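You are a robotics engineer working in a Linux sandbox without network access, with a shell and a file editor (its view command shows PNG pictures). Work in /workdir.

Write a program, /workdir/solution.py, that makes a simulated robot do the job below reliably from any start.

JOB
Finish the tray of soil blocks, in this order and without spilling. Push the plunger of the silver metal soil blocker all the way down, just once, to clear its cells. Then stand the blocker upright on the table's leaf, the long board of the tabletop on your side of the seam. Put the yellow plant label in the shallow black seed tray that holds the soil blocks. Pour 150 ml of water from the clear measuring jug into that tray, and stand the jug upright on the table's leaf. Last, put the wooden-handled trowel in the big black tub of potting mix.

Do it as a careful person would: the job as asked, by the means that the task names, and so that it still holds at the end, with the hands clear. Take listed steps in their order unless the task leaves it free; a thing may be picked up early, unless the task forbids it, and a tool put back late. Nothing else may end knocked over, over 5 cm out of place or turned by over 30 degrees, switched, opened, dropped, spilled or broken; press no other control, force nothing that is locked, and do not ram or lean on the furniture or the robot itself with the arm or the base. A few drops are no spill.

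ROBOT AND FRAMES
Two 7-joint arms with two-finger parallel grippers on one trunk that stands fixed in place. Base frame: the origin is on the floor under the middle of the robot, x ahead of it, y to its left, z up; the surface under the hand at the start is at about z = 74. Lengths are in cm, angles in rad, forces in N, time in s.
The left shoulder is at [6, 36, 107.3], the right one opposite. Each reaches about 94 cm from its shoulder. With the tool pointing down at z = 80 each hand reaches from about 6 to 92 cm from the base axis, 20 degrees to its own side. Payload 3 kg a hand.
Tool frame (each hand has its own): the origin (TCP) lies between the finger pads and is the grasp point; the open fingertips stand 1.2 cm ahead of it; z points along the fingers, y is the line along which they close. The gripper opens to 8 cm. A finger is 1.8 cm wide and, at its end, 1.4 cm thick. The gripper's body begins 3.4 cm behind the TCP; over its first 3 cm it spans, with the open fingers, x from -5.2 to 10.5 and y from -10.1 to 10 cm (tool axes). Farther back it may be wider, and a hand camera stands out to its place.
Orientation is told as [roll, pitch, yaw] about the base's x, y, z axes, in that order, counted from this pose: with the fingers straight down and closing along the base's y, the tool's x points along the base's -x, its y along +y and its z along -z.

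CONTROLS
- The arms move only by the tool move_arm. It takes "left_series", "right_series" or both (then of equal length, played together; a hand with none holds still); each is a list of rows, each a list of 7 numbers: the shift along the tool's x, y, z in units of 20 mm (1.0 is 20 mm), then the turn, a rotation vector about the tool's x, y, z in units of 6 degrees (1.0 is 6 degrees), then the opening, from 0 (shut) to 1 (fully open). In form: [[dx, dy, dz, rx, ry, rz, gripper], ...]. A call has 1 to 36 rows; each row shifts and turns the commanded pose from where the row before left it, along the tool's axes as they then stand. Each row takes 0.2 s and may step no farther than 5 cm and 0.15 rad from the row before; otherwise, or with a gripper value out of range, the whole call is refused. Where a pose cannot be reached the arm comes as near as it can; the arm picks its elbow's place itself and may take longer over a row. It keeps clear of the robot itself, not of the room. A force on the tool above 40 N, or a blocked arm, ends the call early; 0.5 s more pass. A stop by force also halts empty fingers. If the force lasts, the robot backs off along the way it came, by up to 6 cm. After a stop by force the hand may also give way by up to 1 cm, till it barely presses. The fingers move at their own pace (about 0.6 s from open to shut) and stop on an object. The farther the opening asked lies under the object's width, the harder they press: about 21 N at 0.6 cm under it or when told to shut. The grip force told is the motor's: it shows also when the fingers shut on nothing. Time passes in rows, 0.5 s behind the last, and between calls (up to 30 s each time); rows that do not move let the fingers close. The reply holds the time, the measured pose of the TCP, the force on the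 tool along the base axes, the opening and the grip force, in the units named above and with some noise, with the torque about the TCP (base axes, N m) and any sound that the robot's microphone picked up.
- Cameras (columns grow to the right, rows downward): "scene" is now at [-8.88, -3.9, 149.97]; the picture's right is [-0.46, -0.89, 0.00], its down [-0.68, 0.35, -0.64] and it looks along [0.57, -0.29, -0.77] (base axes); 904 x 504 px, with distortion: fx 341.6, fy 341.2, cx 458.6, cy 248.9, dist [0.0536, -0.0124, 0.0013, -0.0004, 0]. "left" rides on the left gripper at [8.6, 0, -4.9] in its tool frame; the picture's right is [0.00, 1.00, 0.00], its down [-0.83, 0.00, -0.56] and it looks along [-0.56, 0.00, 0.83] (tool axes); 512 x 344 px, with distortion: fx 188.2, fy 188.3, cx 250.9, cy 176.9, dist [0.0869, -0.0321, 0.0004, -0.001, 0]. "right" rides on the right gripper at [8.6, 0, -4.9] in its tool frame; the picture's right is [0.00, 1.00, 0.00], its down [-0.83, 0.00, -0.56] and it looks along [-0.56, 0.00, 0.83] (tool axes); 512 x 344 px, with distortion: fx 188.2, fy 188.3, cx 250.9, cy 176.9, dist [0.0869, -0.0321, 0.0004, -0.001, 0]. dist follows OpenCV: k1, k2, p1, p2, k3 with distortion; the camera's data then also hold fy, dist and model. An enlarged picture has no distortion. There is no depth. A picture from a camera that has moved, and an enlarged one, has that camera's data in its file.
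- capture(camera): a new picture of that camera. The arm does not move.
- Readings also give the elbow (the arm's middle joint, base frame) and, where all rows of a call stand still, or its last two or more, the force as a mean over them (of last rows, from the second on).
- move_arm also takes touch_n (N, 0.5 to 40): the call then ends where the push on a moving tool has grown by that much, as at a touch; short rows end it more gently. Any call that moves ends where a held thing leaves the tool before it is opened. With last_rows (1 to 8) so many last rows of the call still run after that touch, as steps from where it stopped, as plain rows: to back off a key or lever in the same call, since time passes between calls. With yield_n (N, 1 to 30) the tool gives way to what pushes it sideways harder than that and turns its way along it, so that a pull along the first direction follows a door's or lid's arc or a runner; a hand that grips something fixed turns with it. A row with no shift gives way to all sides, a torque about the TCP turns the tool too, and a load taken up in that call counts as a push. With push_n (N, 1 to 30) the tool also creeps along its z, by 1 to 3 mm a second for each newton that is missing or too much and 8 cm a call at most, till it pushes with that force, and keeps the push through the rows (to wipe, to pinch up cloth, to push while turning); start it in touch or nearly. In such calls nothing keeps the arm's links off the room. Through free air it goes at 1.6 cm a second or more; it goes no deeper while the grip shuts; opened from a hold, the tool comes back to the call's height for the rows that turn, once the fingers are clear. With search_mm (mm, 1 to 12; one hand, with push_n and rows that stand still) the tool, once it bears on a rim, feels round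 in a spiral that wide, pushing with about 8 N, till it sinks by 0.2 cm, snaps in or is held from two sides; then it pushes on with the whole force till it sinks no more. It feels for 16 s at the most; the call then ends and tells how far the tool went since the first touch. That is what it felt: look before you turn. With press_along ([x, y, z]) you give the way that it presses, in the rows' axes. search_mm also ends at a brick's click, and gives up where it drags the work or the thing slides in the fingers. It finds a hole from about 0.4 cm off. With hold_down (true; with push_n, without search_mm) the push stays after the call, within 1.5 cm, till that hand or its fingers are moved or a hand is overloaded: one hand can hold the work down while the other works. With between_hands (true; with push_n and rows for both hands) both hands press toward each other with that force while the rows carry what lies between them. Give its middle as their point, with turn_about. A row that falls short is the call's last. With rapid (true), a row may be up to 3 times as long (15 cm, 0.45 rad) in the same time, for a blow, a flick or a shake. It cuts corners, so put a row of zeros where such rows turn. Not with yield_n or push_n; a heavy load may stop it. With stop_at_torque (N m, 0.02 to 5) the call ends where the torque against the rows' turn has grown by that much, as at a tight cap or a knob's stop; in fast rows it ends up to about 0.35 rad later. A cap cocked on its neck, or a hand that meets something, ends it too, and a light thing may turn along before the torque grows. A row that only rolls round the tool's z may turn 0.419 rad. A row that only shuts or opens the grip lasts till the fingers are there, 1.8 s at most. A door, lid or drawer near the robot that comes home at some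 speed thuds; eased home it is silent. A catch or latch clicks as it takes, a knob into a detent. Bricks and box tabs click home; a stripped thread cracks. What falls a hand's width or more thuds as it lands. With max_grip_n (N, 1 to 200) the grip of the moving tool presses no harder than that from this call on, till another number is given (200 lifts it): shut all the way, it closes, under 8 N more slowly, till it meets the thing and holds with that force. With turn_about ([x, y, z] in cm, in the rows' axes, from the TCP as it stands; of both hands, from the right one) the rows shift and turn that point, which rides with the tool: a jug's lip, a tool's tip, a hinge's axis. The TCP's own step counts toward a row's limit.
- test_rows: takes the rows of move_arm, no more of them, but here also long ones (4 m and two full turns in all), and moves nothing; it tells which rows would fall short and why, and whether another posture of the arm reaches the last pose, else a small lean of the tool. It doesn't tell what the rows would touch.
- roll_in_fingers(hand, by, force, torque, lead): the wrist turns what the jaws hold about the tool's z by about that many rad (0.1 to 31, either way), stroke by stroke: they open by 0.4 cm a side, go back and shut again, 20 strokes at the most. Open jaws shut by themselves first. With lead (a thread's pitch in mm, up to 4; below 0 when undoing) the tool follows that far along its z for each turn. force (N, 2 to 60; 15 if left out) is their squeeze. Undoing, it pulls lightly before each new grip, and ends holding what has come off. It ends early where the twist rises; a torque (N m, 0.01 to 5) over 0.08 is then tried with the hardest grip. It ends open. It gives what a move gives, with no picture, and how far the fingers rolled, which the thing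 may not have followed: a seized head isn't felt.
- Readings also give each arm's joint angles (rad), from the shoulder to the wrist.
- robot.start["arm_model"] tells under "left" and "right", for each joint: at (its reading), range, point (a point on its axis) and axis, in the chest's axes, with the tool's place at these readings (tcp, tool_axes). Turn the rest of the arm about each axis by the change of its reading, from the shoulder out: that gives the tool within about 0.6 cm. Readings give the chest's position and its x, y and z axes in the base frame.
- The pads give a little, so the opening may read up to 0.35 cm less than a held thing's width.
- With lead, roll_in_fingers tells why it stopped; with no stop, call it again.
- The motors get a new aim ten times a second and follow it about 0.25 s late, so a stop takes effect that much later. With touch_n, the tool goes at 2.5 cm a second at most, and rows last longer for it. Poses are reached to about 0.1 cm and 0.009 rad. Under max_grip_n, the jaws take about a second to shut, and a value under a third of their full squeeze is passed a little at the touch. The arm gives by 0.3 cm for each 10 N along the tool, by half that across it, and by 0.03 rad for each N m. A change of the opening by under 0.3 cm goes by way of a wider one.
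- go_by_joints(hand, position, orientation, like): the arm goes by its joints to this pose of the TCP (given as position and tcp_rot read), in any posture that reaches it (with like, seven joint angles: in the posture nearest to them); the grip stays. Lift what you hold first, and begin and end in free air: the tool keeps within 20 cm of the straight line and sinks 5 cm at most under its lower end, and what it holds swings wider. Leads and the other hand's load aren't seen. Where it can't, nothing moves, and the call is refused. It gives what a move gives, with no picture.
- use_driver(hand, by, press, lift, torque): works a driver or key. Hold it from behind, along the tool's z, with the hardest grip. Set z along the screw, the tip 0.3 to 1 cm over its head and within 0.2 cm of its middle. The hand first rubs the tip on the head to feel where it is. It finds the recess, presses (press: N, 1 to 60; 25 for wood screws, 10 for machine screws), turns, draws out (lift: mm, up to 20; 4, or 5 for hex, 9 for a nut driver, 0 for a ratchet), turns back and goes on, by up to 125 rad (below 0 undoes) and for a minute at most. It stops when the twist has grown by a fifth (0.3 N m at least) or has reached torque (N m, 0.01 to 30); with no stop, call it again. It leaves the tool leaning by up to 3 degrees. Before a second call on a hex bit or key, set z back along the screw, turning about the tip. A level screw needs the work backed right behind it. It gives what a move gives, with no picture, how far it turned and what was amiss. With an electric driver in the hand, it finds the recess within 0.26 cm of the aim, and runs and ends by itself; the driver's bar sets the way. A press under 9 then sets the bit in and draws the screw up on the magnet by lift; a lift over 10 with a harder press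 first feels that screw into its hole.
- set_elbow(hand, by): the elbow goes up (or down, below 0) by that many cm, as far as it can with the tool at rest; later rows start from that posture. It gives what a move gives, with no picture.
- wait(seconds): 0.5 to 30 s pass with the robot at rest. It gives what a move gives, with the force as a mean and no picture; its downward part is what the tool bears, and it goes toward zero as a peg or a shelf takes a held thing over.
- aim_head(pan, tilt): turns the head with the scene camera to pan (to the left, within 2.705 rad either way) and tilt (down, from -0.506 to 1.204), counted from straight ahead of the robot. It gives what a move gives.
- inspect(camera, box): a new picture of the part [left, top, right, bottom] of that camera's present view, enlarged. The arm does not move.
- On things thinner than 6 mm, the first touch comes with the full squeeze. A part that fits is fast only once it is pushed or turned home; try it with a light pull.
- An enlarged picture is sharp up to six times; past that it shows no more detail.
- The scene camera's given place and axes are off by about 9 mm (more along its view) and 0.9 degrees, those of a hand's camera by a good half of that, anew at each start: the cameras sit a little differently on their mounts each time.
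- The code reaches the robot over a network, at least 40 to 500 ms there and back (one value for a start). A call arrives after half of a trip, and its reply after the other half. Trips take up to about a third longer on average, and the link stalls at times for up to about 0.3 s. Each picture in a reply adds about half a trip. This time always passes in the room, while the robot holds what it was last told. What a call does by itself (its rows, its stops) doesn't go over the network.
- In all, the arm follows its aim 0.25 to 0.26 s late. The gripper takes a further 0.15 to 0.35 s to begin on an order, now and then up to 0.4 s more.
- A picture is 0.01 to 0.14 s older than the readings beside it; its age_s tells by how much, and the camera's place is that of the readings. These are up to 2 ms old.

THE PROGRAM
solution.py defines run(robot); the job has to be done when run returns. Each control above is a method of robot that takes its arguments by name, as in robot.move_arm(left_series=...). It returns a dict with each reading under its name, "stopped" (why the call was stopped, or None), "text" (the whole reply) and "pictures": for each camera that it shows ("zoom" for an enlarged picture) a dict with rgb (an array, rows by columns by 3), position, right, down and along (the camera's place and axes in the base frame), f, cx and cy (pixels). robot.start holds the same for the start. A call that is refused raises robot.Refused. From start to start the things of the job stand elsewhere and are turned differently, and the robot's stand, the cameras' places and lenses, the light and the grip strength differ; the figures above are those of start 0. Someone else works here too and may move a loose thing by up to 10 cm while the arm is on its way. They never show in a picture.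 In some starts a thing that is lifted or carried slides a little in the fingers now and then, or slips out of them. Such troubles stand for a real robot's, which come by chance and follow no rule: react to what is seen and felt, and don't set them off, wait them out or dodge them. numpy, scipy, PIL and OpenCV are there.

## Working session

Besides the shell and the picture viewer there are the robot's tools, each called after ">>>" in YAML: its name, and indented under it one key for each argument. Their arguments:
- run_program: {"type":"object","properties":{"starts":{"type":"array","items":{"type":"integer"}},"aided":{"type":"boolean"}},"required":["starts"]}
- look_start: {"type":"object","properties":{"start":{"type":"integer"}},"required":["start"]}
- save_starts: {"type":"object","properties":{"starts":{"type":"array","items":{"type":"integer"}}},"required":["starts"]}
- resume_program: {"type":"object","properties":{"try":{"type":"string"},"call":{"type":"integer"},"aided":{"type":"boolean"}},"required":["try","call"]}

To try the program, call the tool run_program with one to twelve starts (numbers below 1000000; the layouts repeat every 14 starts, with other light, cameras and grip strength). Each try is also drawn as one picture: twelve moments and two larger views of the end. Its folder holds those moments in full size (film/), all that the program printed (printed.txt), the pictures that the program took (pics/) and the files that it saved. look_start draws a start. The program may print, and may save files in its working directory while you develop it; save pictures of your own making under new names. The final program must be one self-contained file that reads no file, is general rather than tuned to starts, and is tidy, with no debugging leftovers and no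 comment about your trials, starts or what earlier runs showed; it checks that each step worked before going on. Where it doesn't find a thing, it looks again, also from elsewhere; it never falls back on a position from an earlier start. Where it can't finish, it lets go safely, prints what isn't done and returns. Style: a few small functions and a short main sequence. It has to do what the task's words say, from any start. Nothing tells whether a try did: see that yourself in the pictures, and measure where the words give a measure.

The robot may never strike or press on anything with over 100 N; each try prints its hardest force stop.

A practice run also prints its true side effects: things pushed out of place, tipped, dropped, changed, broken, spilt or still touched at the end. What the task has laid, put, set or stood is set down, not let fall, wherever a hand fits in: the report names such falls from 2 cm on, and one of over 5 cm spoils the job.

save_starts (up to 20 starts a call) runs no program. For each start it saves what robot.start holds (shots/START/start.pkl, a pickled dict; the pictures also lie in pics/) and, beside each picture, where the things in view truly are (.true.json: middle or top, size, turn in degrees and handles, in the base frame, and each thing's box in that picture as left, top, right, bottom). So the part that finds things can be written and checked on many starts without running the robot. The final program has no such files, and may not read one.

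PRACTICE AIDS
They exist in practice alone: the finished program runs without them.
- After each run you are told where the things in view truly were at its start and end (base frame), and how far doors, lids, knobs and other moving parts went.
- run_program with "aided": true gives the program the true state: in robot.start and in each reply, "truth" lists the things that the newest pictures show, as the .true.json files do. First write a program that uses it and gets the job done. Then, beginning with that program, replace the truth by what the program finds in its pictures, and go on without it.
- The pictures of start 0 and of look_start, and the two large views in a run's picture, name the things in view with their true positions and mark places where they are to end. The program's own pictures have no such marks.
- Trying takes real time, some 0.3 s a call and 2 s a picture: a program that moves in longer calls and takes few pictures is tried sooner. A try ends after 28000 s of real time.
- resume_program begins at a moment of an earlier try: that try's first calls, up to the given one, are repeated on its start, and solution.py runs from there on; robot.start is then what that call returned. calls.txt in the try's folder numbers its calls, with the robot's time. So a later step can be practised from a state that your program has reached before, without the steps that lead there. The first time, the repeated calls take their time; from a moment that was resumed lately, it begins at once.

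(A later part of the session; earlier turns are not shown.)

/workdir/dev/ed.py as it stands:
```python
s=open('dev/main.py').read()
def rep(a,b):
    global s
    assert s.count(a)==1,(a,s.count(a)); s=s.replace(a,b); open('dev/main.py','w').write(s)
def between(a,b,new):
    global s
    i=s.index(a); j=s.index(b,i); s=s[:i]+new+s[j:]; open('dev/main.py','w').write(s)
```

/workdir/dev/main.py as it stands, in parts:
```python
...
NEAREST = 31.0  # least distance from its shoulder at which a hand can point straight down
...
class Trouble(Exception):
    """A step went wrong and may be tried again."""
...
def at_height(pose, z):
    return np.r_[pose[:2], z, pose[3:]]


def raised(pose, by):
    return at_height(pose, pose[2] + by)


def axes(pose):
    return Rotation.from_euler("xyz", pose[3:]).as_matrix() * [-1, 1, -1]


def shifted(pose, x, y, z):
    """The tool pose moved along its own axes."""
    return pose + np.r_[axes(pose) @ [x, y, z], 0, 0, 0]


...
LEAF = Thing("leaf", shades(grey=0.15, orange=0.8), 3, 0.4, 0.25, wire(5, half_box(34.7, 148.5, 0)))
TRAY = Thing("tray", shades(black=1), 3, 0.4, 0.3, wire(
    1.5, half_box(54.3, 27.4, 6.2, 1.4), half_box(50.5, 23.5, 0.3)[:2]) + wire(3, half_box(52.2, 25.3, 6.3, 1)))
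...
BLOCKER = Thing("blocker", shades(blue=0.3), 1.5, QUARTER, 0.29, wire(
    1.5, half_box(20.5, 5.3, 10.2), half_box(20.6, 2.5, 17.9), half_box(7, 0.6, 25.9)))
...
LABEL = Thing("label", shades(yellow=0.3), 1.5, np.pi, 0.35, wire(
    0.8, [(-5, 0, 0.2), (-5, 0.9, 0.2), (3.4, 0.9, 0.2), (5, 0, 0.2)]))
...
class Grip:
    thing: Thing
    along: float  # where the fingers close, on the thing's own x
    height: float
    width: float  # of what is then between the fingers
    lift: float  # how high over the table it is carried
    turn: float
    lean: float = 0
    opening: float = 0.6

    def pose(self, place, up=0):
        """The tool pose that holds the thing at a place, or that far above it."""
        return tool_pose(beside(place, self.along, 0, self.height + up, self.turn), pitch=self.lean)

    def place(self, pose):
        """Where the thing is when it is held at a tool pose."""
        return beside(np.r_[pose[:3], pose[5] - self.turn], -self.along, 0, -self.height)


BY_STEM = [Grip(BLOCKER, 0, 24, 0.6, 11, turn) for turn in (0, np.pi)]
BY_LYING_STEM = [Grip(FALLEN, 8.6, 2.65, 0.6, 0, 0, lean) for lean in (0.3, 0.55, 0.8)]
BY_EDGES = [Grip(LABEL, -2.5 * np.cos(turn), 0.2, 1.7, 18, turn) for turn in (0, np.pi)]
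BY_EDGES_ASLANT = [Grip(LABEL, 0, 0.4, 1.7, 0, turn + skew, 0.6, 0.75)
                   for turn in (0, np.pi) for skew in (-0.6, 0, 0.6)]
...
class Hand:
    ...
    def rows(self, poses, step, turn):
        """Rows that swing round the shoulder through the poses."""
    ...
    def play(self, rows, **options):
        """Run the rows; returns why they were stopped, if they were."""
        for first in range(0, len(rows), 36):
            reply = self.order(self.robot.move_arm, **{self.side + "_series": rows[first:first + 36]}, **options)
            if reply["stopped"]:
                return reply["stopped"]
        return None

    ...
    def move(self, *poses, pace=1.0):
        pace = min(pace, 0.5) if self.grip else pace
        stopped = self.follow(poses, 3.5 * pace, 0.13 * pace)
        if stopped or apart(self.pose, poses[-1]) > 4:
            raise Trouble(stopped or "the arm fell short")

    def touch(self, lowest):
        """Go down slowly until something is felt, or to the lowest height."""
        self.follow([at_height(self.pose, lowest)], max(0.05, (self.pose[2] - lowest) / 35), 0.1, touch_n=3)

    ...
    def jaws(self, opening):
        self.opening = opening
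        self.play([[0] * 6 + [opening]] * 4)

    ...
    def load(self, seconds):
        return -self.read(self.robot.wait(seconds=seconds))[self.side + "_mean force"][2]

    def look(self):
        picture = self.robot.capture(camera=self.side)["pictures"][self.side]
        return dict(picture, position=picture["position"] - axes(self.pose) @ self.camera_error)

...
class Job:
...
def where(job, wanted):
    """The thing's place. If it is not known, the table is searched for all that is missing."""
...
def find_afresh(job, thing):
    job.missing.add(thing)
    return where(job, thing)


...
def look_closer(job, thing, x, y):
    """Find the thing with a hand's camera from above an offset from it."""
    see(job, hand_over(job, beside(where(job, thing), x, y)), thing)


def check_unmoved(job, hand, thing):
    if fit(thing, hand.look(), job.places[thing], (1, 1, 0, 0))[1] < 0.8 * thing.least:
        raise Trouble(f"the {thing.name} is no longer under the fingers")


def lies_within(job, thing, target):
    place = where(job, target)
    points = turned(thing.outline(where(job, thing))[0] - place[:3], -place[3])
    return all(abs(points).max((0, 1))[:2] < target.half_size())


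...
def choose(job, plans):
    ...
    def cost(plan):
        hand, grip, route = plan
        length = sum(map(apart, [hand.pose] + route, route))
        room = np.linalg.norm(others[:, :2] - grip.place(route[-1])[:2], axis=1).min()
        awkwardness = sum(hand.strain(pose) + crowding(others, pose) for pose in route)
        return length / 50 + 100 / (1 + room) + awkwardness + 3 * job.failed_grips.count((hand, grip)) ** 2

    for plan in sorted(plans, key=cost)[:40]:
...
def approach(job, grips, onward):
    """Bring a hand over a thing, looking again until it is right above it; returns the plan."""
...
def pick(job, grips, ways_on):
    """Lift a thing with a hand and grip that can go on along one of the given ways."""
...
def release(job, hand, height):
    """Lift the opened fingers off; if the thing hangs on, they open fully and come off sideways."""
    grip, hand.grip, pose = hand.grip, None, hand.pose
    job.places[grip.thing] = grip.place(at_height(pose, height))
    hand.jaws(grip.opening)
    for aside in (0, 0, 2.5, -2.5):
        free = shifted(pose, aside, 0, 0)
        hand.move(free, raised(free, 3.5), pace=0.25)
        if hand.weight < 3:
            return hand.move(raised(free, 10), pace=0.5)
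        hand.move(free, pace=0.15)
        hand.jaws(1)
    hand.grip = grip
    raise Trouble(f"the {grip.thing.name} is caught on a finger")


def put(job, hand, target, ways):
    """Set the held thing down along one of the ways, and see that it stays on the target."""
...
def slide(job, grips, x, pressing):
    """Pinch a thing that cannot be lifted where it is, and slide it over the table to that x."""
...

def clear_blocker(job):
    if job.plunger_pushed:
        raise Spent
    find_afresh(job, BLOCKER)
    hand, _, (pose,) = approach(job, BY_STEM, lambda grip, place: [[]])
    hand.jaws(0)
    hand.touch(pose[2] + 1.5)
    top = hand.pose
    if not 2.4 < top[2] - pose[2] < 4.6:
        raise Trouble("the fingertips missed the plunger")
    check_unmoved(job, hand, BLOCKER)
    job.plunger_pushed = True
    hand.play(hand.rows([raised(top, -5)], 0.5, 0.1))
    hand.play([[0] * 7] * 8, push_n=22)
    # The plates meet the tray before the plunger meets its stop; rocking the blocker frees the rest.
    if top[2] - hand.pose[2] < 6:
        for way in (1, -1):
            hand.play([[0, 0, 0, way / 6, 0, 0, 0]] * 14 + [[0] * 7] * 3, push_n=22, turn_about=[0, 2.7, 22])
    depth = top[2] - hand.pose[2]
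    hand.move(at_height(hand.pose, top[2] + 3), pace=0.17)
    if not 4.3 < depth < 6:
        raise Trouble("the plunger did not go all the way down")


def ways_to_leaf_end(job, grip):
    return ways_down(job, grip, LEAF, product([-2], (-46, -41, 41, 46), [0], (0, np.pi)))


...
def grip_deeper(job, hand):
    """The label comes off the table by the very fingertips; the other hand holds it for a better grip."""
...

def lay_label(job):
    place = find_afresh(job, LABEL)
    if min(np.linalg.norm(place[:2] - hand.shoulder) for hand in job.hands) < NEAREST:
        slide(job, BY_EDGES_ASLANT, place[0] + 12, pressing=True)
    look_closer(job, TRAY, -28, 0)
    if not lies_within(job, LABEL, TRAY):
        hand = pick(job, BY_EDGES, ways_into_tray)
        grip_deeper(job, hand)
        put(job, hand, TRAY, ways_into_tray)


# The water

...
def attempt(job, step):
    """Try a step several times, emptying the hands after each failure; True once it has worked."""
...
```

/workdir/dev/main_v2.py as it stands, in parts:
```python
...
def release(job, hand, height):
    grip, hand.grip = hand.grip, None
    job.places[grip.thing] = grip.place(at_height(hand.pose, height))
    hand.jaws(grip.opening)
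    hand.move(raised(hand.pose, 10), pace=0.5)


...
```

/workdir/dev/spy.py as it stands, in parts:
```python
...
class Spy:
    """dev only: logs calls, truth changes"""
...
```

View /tmp/m.png

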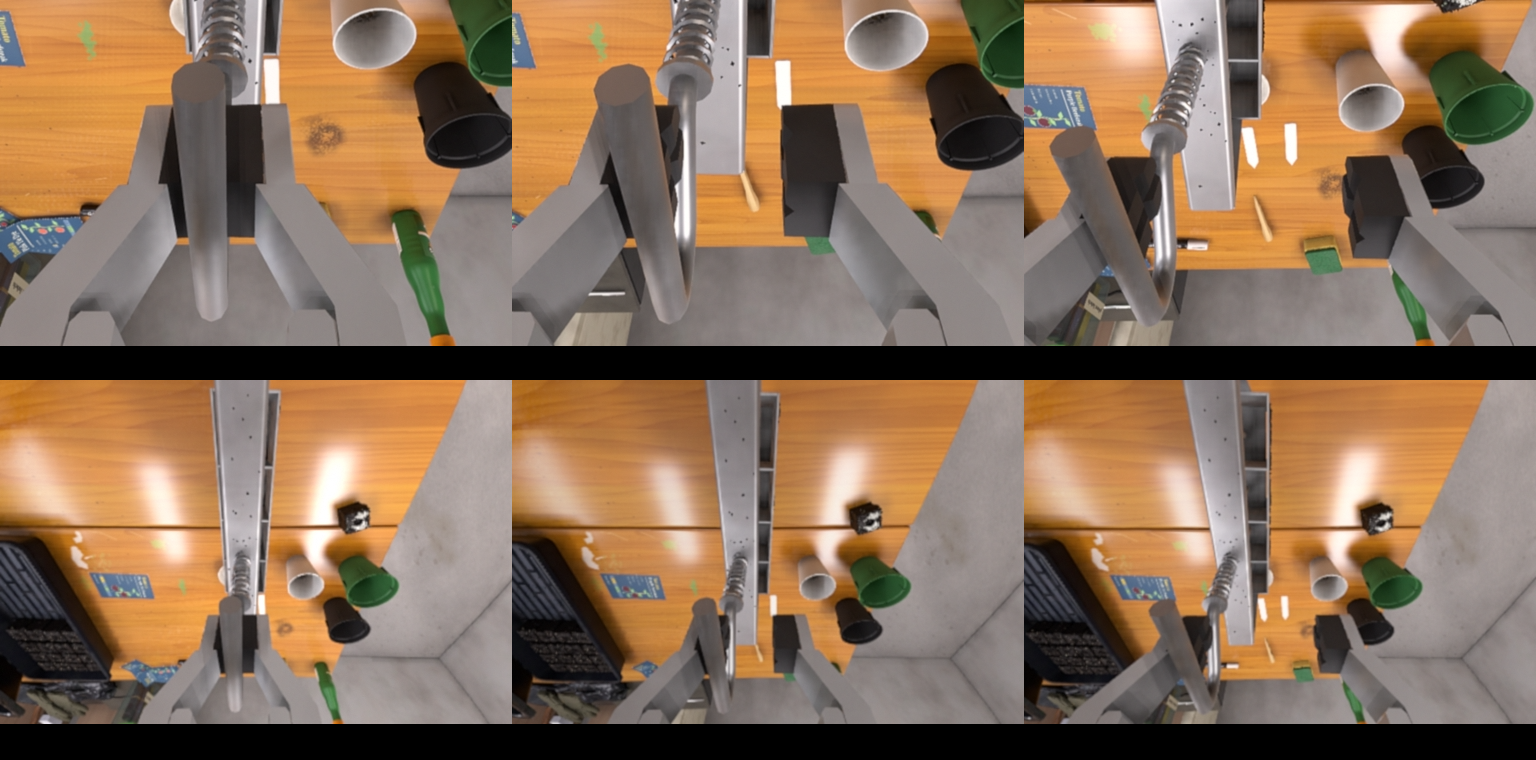

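```bash
cd /workdir && cp dev/main.py dev/main_v6.py && python3 - <<'E'
import sys; sys.path.insert(0,'dev')
from ed import *
rep('''    opening: float = 0.6

''','''    opening: float = 0.6
    penalty: float = 0  # makes it a last resort

''')
rep('''BY_STEM = [Grip(BLOCKER, 0, 24, 0.6, 11, turn) for turn in (0, np.pi)]
''','''BY_STEM = [Grip(BLOCKER, 0, 24, 0.6, 11, turn, -lean, penalty=100 * lean)
           for turn, lean in ((0, 0), (np.pi, 0), (0, 0.2), (0, 0.35))]
''')
rep('''        return length / 50 + 100 / (1 + room) + awkwardness + 3 * job.failed_grips.count((hand, grip)) ** 2
''','''        doubt = grip.penalty + 3 * job.failed_grips.count((hand, grip)) ** 2
        return length / 50 + 100 / (1 + room) + awkwardness + doubt
''')
rep('''    def look(self):
''','''    def unload(self):
        """Sink in small steps until the thing bears its own weight."""
        for _ in range(8):
            if self.load(1) < 1.5:
                break
            self.play(self.rows([raised(self.pose, -0.25)], 0.1, 0.1))

    def look(self):
''')
rep('''    hand.jaws(grip.opening)
    for aside in (0, 0, 2.5, -2.5):
        free = shifted(pose, aside, 0, 0)
        hand.move(free, raised(free, 3.5), pace=0.25)
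        if hand.weight < 3:
            return hand.move(raised(free, 10), pace=0.5)
        hand.move(free, pace=0.15)
        hand.jaws(1)
''','''    for opening, aside in ((grip.opening, 0), (1, 0), (1, 2.5), (1, -5)):
        hand.unload()
        hand.jaws(opening)
        free = shifted(hand.pose, aside, 0, 0)
        hand.move(free, raised(free, 3.5), pace=0.25)
        if hand.weight < 3:
            return hand.move(raised(free, 10), pace=0.5)
        hand.move(free, pace=0.15)
''')
rep('''    grip, hand.grip, pose = hand.grip, None, hand.pose
    job.places[grip.thing] = grip.place(at_height(pose, height))
''','''    grip, hand.grip = hand.grip, None
    job.places[grip.thing] = grip.place(at_height(hand.pose, height))
''')
between('def clear_blocker(job):','def ways_to_leaf_end','''def push_plunger(hand):
    """Make one stroke with the fingertips, which rest on the plunger; returns how deep it went."""
    top, down = hand.pose[2], -axes(hand.pose)[2]
    push = dict(push_n=22, press_along=down.tolist())
    hand.play(hand.rows([at_height(hand.pose, top - 5)], 0.5, 0.1))
    hand.play([[0] * 7] * 8, **push)
    # The plates meet the tray before the plunger meets its stop; rocking the blocker frees the rest.
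    if top - hand.pose[2] < 6:
        for way in (1, -1):
            rock = np.r_[0, 0, 0, np.cross([0, way / 6, 0], down), 0].tolist()
            hand.play([rock] * 14 + [[0] * 7] * 3, turn_about=(22 * down + [0, 2.7, 0]).tolist(), **push)
    depth = top - hand.pose[2]
    hand.move(at_height(hand.pose, top + 3), pace=0.17)
    return depth


def clear_blocker(job):
    if job.plunger_pushed:
        raise Spent
    find_afresh(job, BLOCKER)
    hand, _, (pose,) = approach(job, BY_STEM, lambda grip, place: [[]])
    hand.jaws(0)
    hand.touch(pose[2] + 1.5)
    if not 2.4 < hand.pose[2] - pose[2] < 4.6:
        raise Trouble("the fingertips missed the plunger")
    check_unmoved(job, hand, BLOCKER)
    job.plunger_pushed = True
    if not 4.3 < push_plunger(hand) < 6:
        raise Trouble("the plunger did not go all the way down")


''')
between('def lay_label(job):','# The water','''def take_label(job):
    """Lift the label; if it lies too near the robot for that, it is first slid away."""
    with suppress(OutOfReach):
        if all(np.linalg.norm(where(job, LABEL)[:2] - hand.shoulder) > NEAREST for hand in job.hands):
            return pick(job, BY_EDGES, ways_into_tray)
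    slide(job, BY_EDGES_ASLANT, min(where(job, LABEL)[0], where(job, LEAF)[0]) + 12, pressing=True)
    return pick(job, BY_EDGES, ways_into_tray)


def lay_label(job):
    find_afresh(job, LABEL)
    look_closer(job, TRAY, -28, 0)
    if not lies_within(job, LABEL, TRAY):
        hand = take_label(job)
        grip_deeper(job, hand)
        put(job, hand, TRAY, ways_into_tray)


''')
E
cat > dev/e19.py <<'E'

def run(robot):
    global SPY
    SPY=Spy(robot); job=Job(SPY); h=job.hands[0]; h.opening=0; h.grip=BY_STEM[0]; h.source=np.array([74.3,6.8,98,0,0,0.])
    job.places.update({LEAF:np.array([42.2,23,74,0.]),TRAY:np.array([86.3,6,74,-.07])}); job.missing-={LEAF,TRAY,BLOCKER}
    put(job,h,LEAF,ways_to_leaf_end); print('ok')
E
./mke e19
```

```text
(no output)
```

>>> resume_program:
  try: "040_start181"
  call: 47
  aided: true

```text
start 181: the program ran to its end; ended at 163 s after 18 calls; force stops 0; side effects: none; picture: runs/042_start181/film.png
truly, at the start (base frame, cm): soil blocker plunger middle [74.4, 6.8, 85.1], slid to -0.0 (shut 0.0, open 5.3); soil blocker middle [74.3, 6.8, 83.2], turned -180.0 degrees; table leaf top [40.0, 25.0, 74.0], turned 180.0 degrees; plant label middle [32.2, 24.1, 74.1], turned -178.0 degrees; seed tray middle [86.3, 6.0, 77.2], turned 176.0 degrees; measuring jug middle [37.5, -7.7, 81.2], turned 29.0 degrees; garden trowel middle [38.1, -29.7, 74.6], turned -90.0 degrees; mixing tub middle [84.9, -29.5, 81.8], turned 178.0 degrees
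truly, at the end (base frame, cm): soil blocker plunger middle [40.1, 69.0, 84.7], slid to -0.0 (shut 0.0, open 5.3); soil blocker middle [40.1, 69.0, 82.7], turned -180.0 degrees; table leaf top [40.0, 25.0, 74.0], turned 180.0 degrees; plant label middle [32.2, 24.1, 74.1], turned -178.0 degrees; seed tray middle [86.3, 6.0, 77.2], turned 176.0 degrees; measuring jug middle [37.5, -7.7, 81.2], turned 29.0 degrees; garden trowel middle [38.1, -29.7, 74.6], turned -90.0 degrees; mixing tub middle [84.9, -29.5, 81.8], turned 178.0 degrees; mouldy soil block middle [57.0, 86.0, 76.1], turned -160.0 degrees; vermiculite cup middle [70.0, 77.0, 78.3], turned 180.0 degrees
truly, parts that move: soil blocker plunger slides from 0 (shut) to 53 (open) mm: -0 at the start, -0 to -0 on the way, -0 at the end
ok
```

```bash
cd /workdir && cut -c1-200 runs/042_start181/spy.txt | sed 's/ q \[[^]]*\]//'
```

```text
  #1 every row is in reach
CHOSE blocker clr 5.0 8 left turn 0.00 lean 0.00 [ 40.2  69.  109.    0.    0.    0. ] [40.2 69.  98.   0.   0.   0. ] r [47, 47, 47] tw [0.0, 0.0] 0.0s
  #2 move l 132.5 [40.24, 68.95, 103.97] [0.0, -0.002, 0.007] [-0.6, 0.4, -6.6] gap 0.58 43.3 
      TRUE soil blocker [41.3, 68.9, 88.5] -180.0 5
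  #3 move l 137.2 [40.28, 69.01, 98.9] [0.0, 0.0, 0.005] [0.5, -0.2, -6.2] gap 0.58 42.7 stopped in row 19 (left hand): the force on the tool changed by as m
      TRUE soil blocker [41.0, 69.0, 83.5] -180.0 4
  #4 wait l 139.1 [40.29, 69.01, 98.92] [0.0, 0.0, 0.005] [-0.02, -0.06, -6.71] gap 0.58 42.7 
  #5 move l 140.6 [40.31, 69.01, 98.82] [0.0, 0.0, 0.005] [-0.7, 0.1, -6.0] gap 0.58 43.1 
  #6 wait l 142.4 [40.31, 69.01, 98.82] [0.0, 0.0, 0.005] [0.39, -0.16, -5.08] gap 0.58 42.8 
  #7 move l 143.9 [40.23, 69.02, 98.6] [0.0, 0.0, 0.005] [0.5, 0.0, -4.5] gap 0.58 43.1 
      TRUE soil blocker [40.6, 69.0, 83.1] -180.0 2
  #8 wait l 145.8 [40.24, 69.02, 98.6] [0.0, 0.0, 0.005] [0.4, 0.09, -5.0] gap 0.58 43.7 
  #9 move l 147.3 [40.3, 69.02, 98.37] [0.0, 0.0, 0.005] [2.1, -0.8, -2.4] gap 0.58 42.9 
      TRUE soil blocker [40.3, 69.0, 82.9] -180.0 1
  #10 wait l 149.1 [40.25, 69.02, 98.35] [0.0, 0.0, 0.005] [0.91, 0.11, -4.36] gap 0.58 42.8 
  #11 move l 150.6 [40.31, 69.02, 98.16] [0.0, 0.0, 0.007] [1.0, -0.2, -3.5] gap 0.58 43.0 
      TRUE soil blocker [40.1, 69.0, 82.7] -180.0 0
  #12 wait l 152.5 [40.31, 69.02, 98.16] [0.0, -0.002, 0.005] [0.89, -0.18, -3.53] gap 0.58 42.6 
  #13 move l 154.0 [40.31, 69.02, 98.15] [0.0, -0.003, 0.007] [2.8, 0.2, 1.5] gap 0.58 43.0 
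  #14 wait l 155.9 [40.31, 69.02, 98.14] [0.0, -0.003, 0.007] [2.57, -0.01, 1.06] gap 0.58 42.7 
  #15 move l 158.8 [40.29, 69.04, 98.18] [0.0, 0.0, 0.007] [-0.09, 0.12, -0.64] gap 4.78 0.1 
  #16 move l 160.9 [40.26, 68.97, 101.29] [0.0, 0.0, 0.007] [0.2, -0.5, -0.3] gap 4.78 0.0 
  #17 move l 162.6 [40.21, 69.04, 108.07] [0.0, 0.0, 0.007] [0.1, -0.4, -0.2] gap 4.78 0.0 
FIT see/put blocker [39.11 68.21 74.    0.01] q 0.42 err [-0.99 -0.79  0.29] 0.5s
```

```bash
cd /workdir && python3 - <<'E'
import sys; sys.path.insert(0,'dev')
from ed import *
rep('''        for _ in range(8):
            if self.load(1) < 1.5:''','''        for _ in range(12):
            if self.load(1) < 1.5:''')
E
cat > dev/e20.py <<'E'

def run(robot):
    global SPY
    SPY=Spy(robot); job=Job(SPY)
    for h in job.hands: h.jaws(1)
    attempt(job,get_ready)
    if robot.start['time_s']<20:
        del BY_STEM[:2]
        attempt(job,clear_blocker)
    print(attempt(job,stand_blocker))
E
./mke e20
```

```text
(no output)
```

>>> resume_program:
  try: "040_start181"
  call: 75
  aided: true

```text
start 181: the program ran to its end; ended at 252 s after 19 calls; force stops 0; side effects: none; picture: runs/043_start181/film.png
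truly, at the start (base frame, cm): soil blocker plunger middle [74.4, 6.8, 85.1], slid to -0.0 (shut 0.0, open 5.3); soil blocker middle [74.3, 6.8, 83.2], turned -180.0 degrees; table leaf top [40.0, 25.0, 74.0], turned 180.0 degrees; plant label middle [32.2, 24.1, 74.1], turned -178.0 degrees; seed tray middle [86.3, 6.0, 77.2], turned 176.0 degrees; measuring jug middle [37.5, -7.7, 81.2], turned 29.0 degrees; garden trowel middle [38.1, -29.7, 74.6], turned -90.0 degrees; mixing tub middle [84.9, -29.5, 81.8], turned 178.0 degrees
truly, at the end (base frame, cm): soil blocker plunger middle [31.9, 73.8, 84.7], slid to -0.0 (shut 0.0, open 5.3); soil blocker middle [31.8, 73.8, 82.7], turned -179.0 degrees; table leaf top [40.0, 25.0, 74.0], turned 180.0 degrees; plant label middle [32.2, 24.1, 74.1], turned -178.0 degrees; seed tray middle [86.3, 6.0, 77.2], turned 176.0 degrees; measuring jug middle [37.5, -7.7, 81.2], turned 29.0 degrees; garden trowel middle [38.1, -29.7, 74.6], turned -90.0 degrees; mixing tub middle [84.9, -29.5, 81.8], turned 178.0 degrees; seed packet middle [77.1, 31.2, 74.1], turned -4.0 degrees; soil block middle [91.8, 14.4, 76.6], turned 176.0 degrees; soil block middle [97.8, 14.0, 76.6], turned 175.0 degrees; soil block middle [91.4, 9.6, 76.6], turned 176.0 degrees; plant label middle [87.0, 58.5, 74.1], turned 178.0 degrees; soil block middle [103.2, 13.6, 76.6], turned 177.0 degrees; soil block middle [97.4, 9.2, 76.6], turned 177.0 degrees
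truly, parts that move: soil blocker plunger slides from 0 (shut) to 53 (open) mm: -0 at the start, -0 to -0 on the way, -0 at the end
stand_blocker: the arm fell short
stand_blocker: the arm fell short
stand_blocker: the arm fell short
stand_blocker: the arm fell short
stand_blocker: the arm fell short
stand_blocker: the arm fell short
stand_blocker: the arm fell short
stand_blocker: the arm fell short
stand_blocker: the arm fell short
stand_blocker: the arm fell short
False
```

>>> resume_program:
  try: "040_start187"
  call: 4
  aided: true

```text
start 187: the program ran to its end; ended at 436 s after 225 calls; force stops 0; side effects: none; picture: runs/044_start187/film.png
truly, at the start (base frame, cm): soil blocker plunger middle [74.4, 6.8, 85.1], slid to -0.0 (shut 0.0, open 5.3); soil blocker middle [74.3, 6.8, 83.2], turned -180.0 degrees; table leaf top [40.0, 25.0, 74.0], turned -180.0 degrees; plant label middle [37.6, 27.0, 74.1], turned 118.0 degrees; seed tray middle [86.3, 6.0, 77.2], turned 176.0 degrees; measuring jug middle [33.0, 1.7, 81.2], turned 143.0 degrees; garden trowel middle [38.1, -29.7, 74.6], turned -90.0 degrees; mixing tub middle [84.9, -29.5, 81.8], turned 178.0 degrees
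truly, at the end (base frame, cm): soil blocker plunger middle [68.9, 47.0, 84.7], slid to -0.0 (shut 0.0, open 5.3); soil blocker middle [68.8, 47.0, 82.7], turned -180.0 degrees; table leaf top [40.0, 25.0, 74.0], turned -180.0 degrees; plant label middle [37.6, 27.0, 74.1], turned 118.0 degrees; seed tray middle [86.3, 6.0, 77.2], turned 176.0 degrees; measuring jug middle [33.0, 1.7, 81.2], turned 143.0 degrees; garden trowel middle [38.1, -29.7, 74.6], turned -90.0 degrees; mixing tub middle [84.9, -29.5, 81.8], turned 178.0 degrees; seed dish middle [72.0, 61.0, 75.3], turned 180.0 degrees; seed packet middle [77.1, 31.2, 74.1], turned -4.0 degrees; plant label middle [87.0, 58.5, 74.1], turned 178.0 degrees; plant label middle [86.6, 61.8, 74.1], turned -175.0 degrees; vermiculite cup middle [70.0, 77.0, 78.3], turned -180.0 degrees; plant label middle [85.8, 68.4, 74.1], turned -177.0 degrees
truly, parts that move: soil blocker plunger slides from 0 (shut) to 53 (open) mm: -0 at the start, -0 to 53 on the way, -0 at the end
stand_blocker: the blocker slipped out
stand_blocker: the fingers missed the blocker
stand_blocker: the fingers missed the blocker
stand_blocker: the fingers missed the blocker
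stand_blocker: the fingers missed the blocker
stand_blocker: the fingers missed the blocker
stand_blocker: the fingers missed the blocker
stand_blocker: the fingers missed the blocker
stand_blocker: the fingers missed the blocker
stand_blocker: the fingers missed the blocker
False
```

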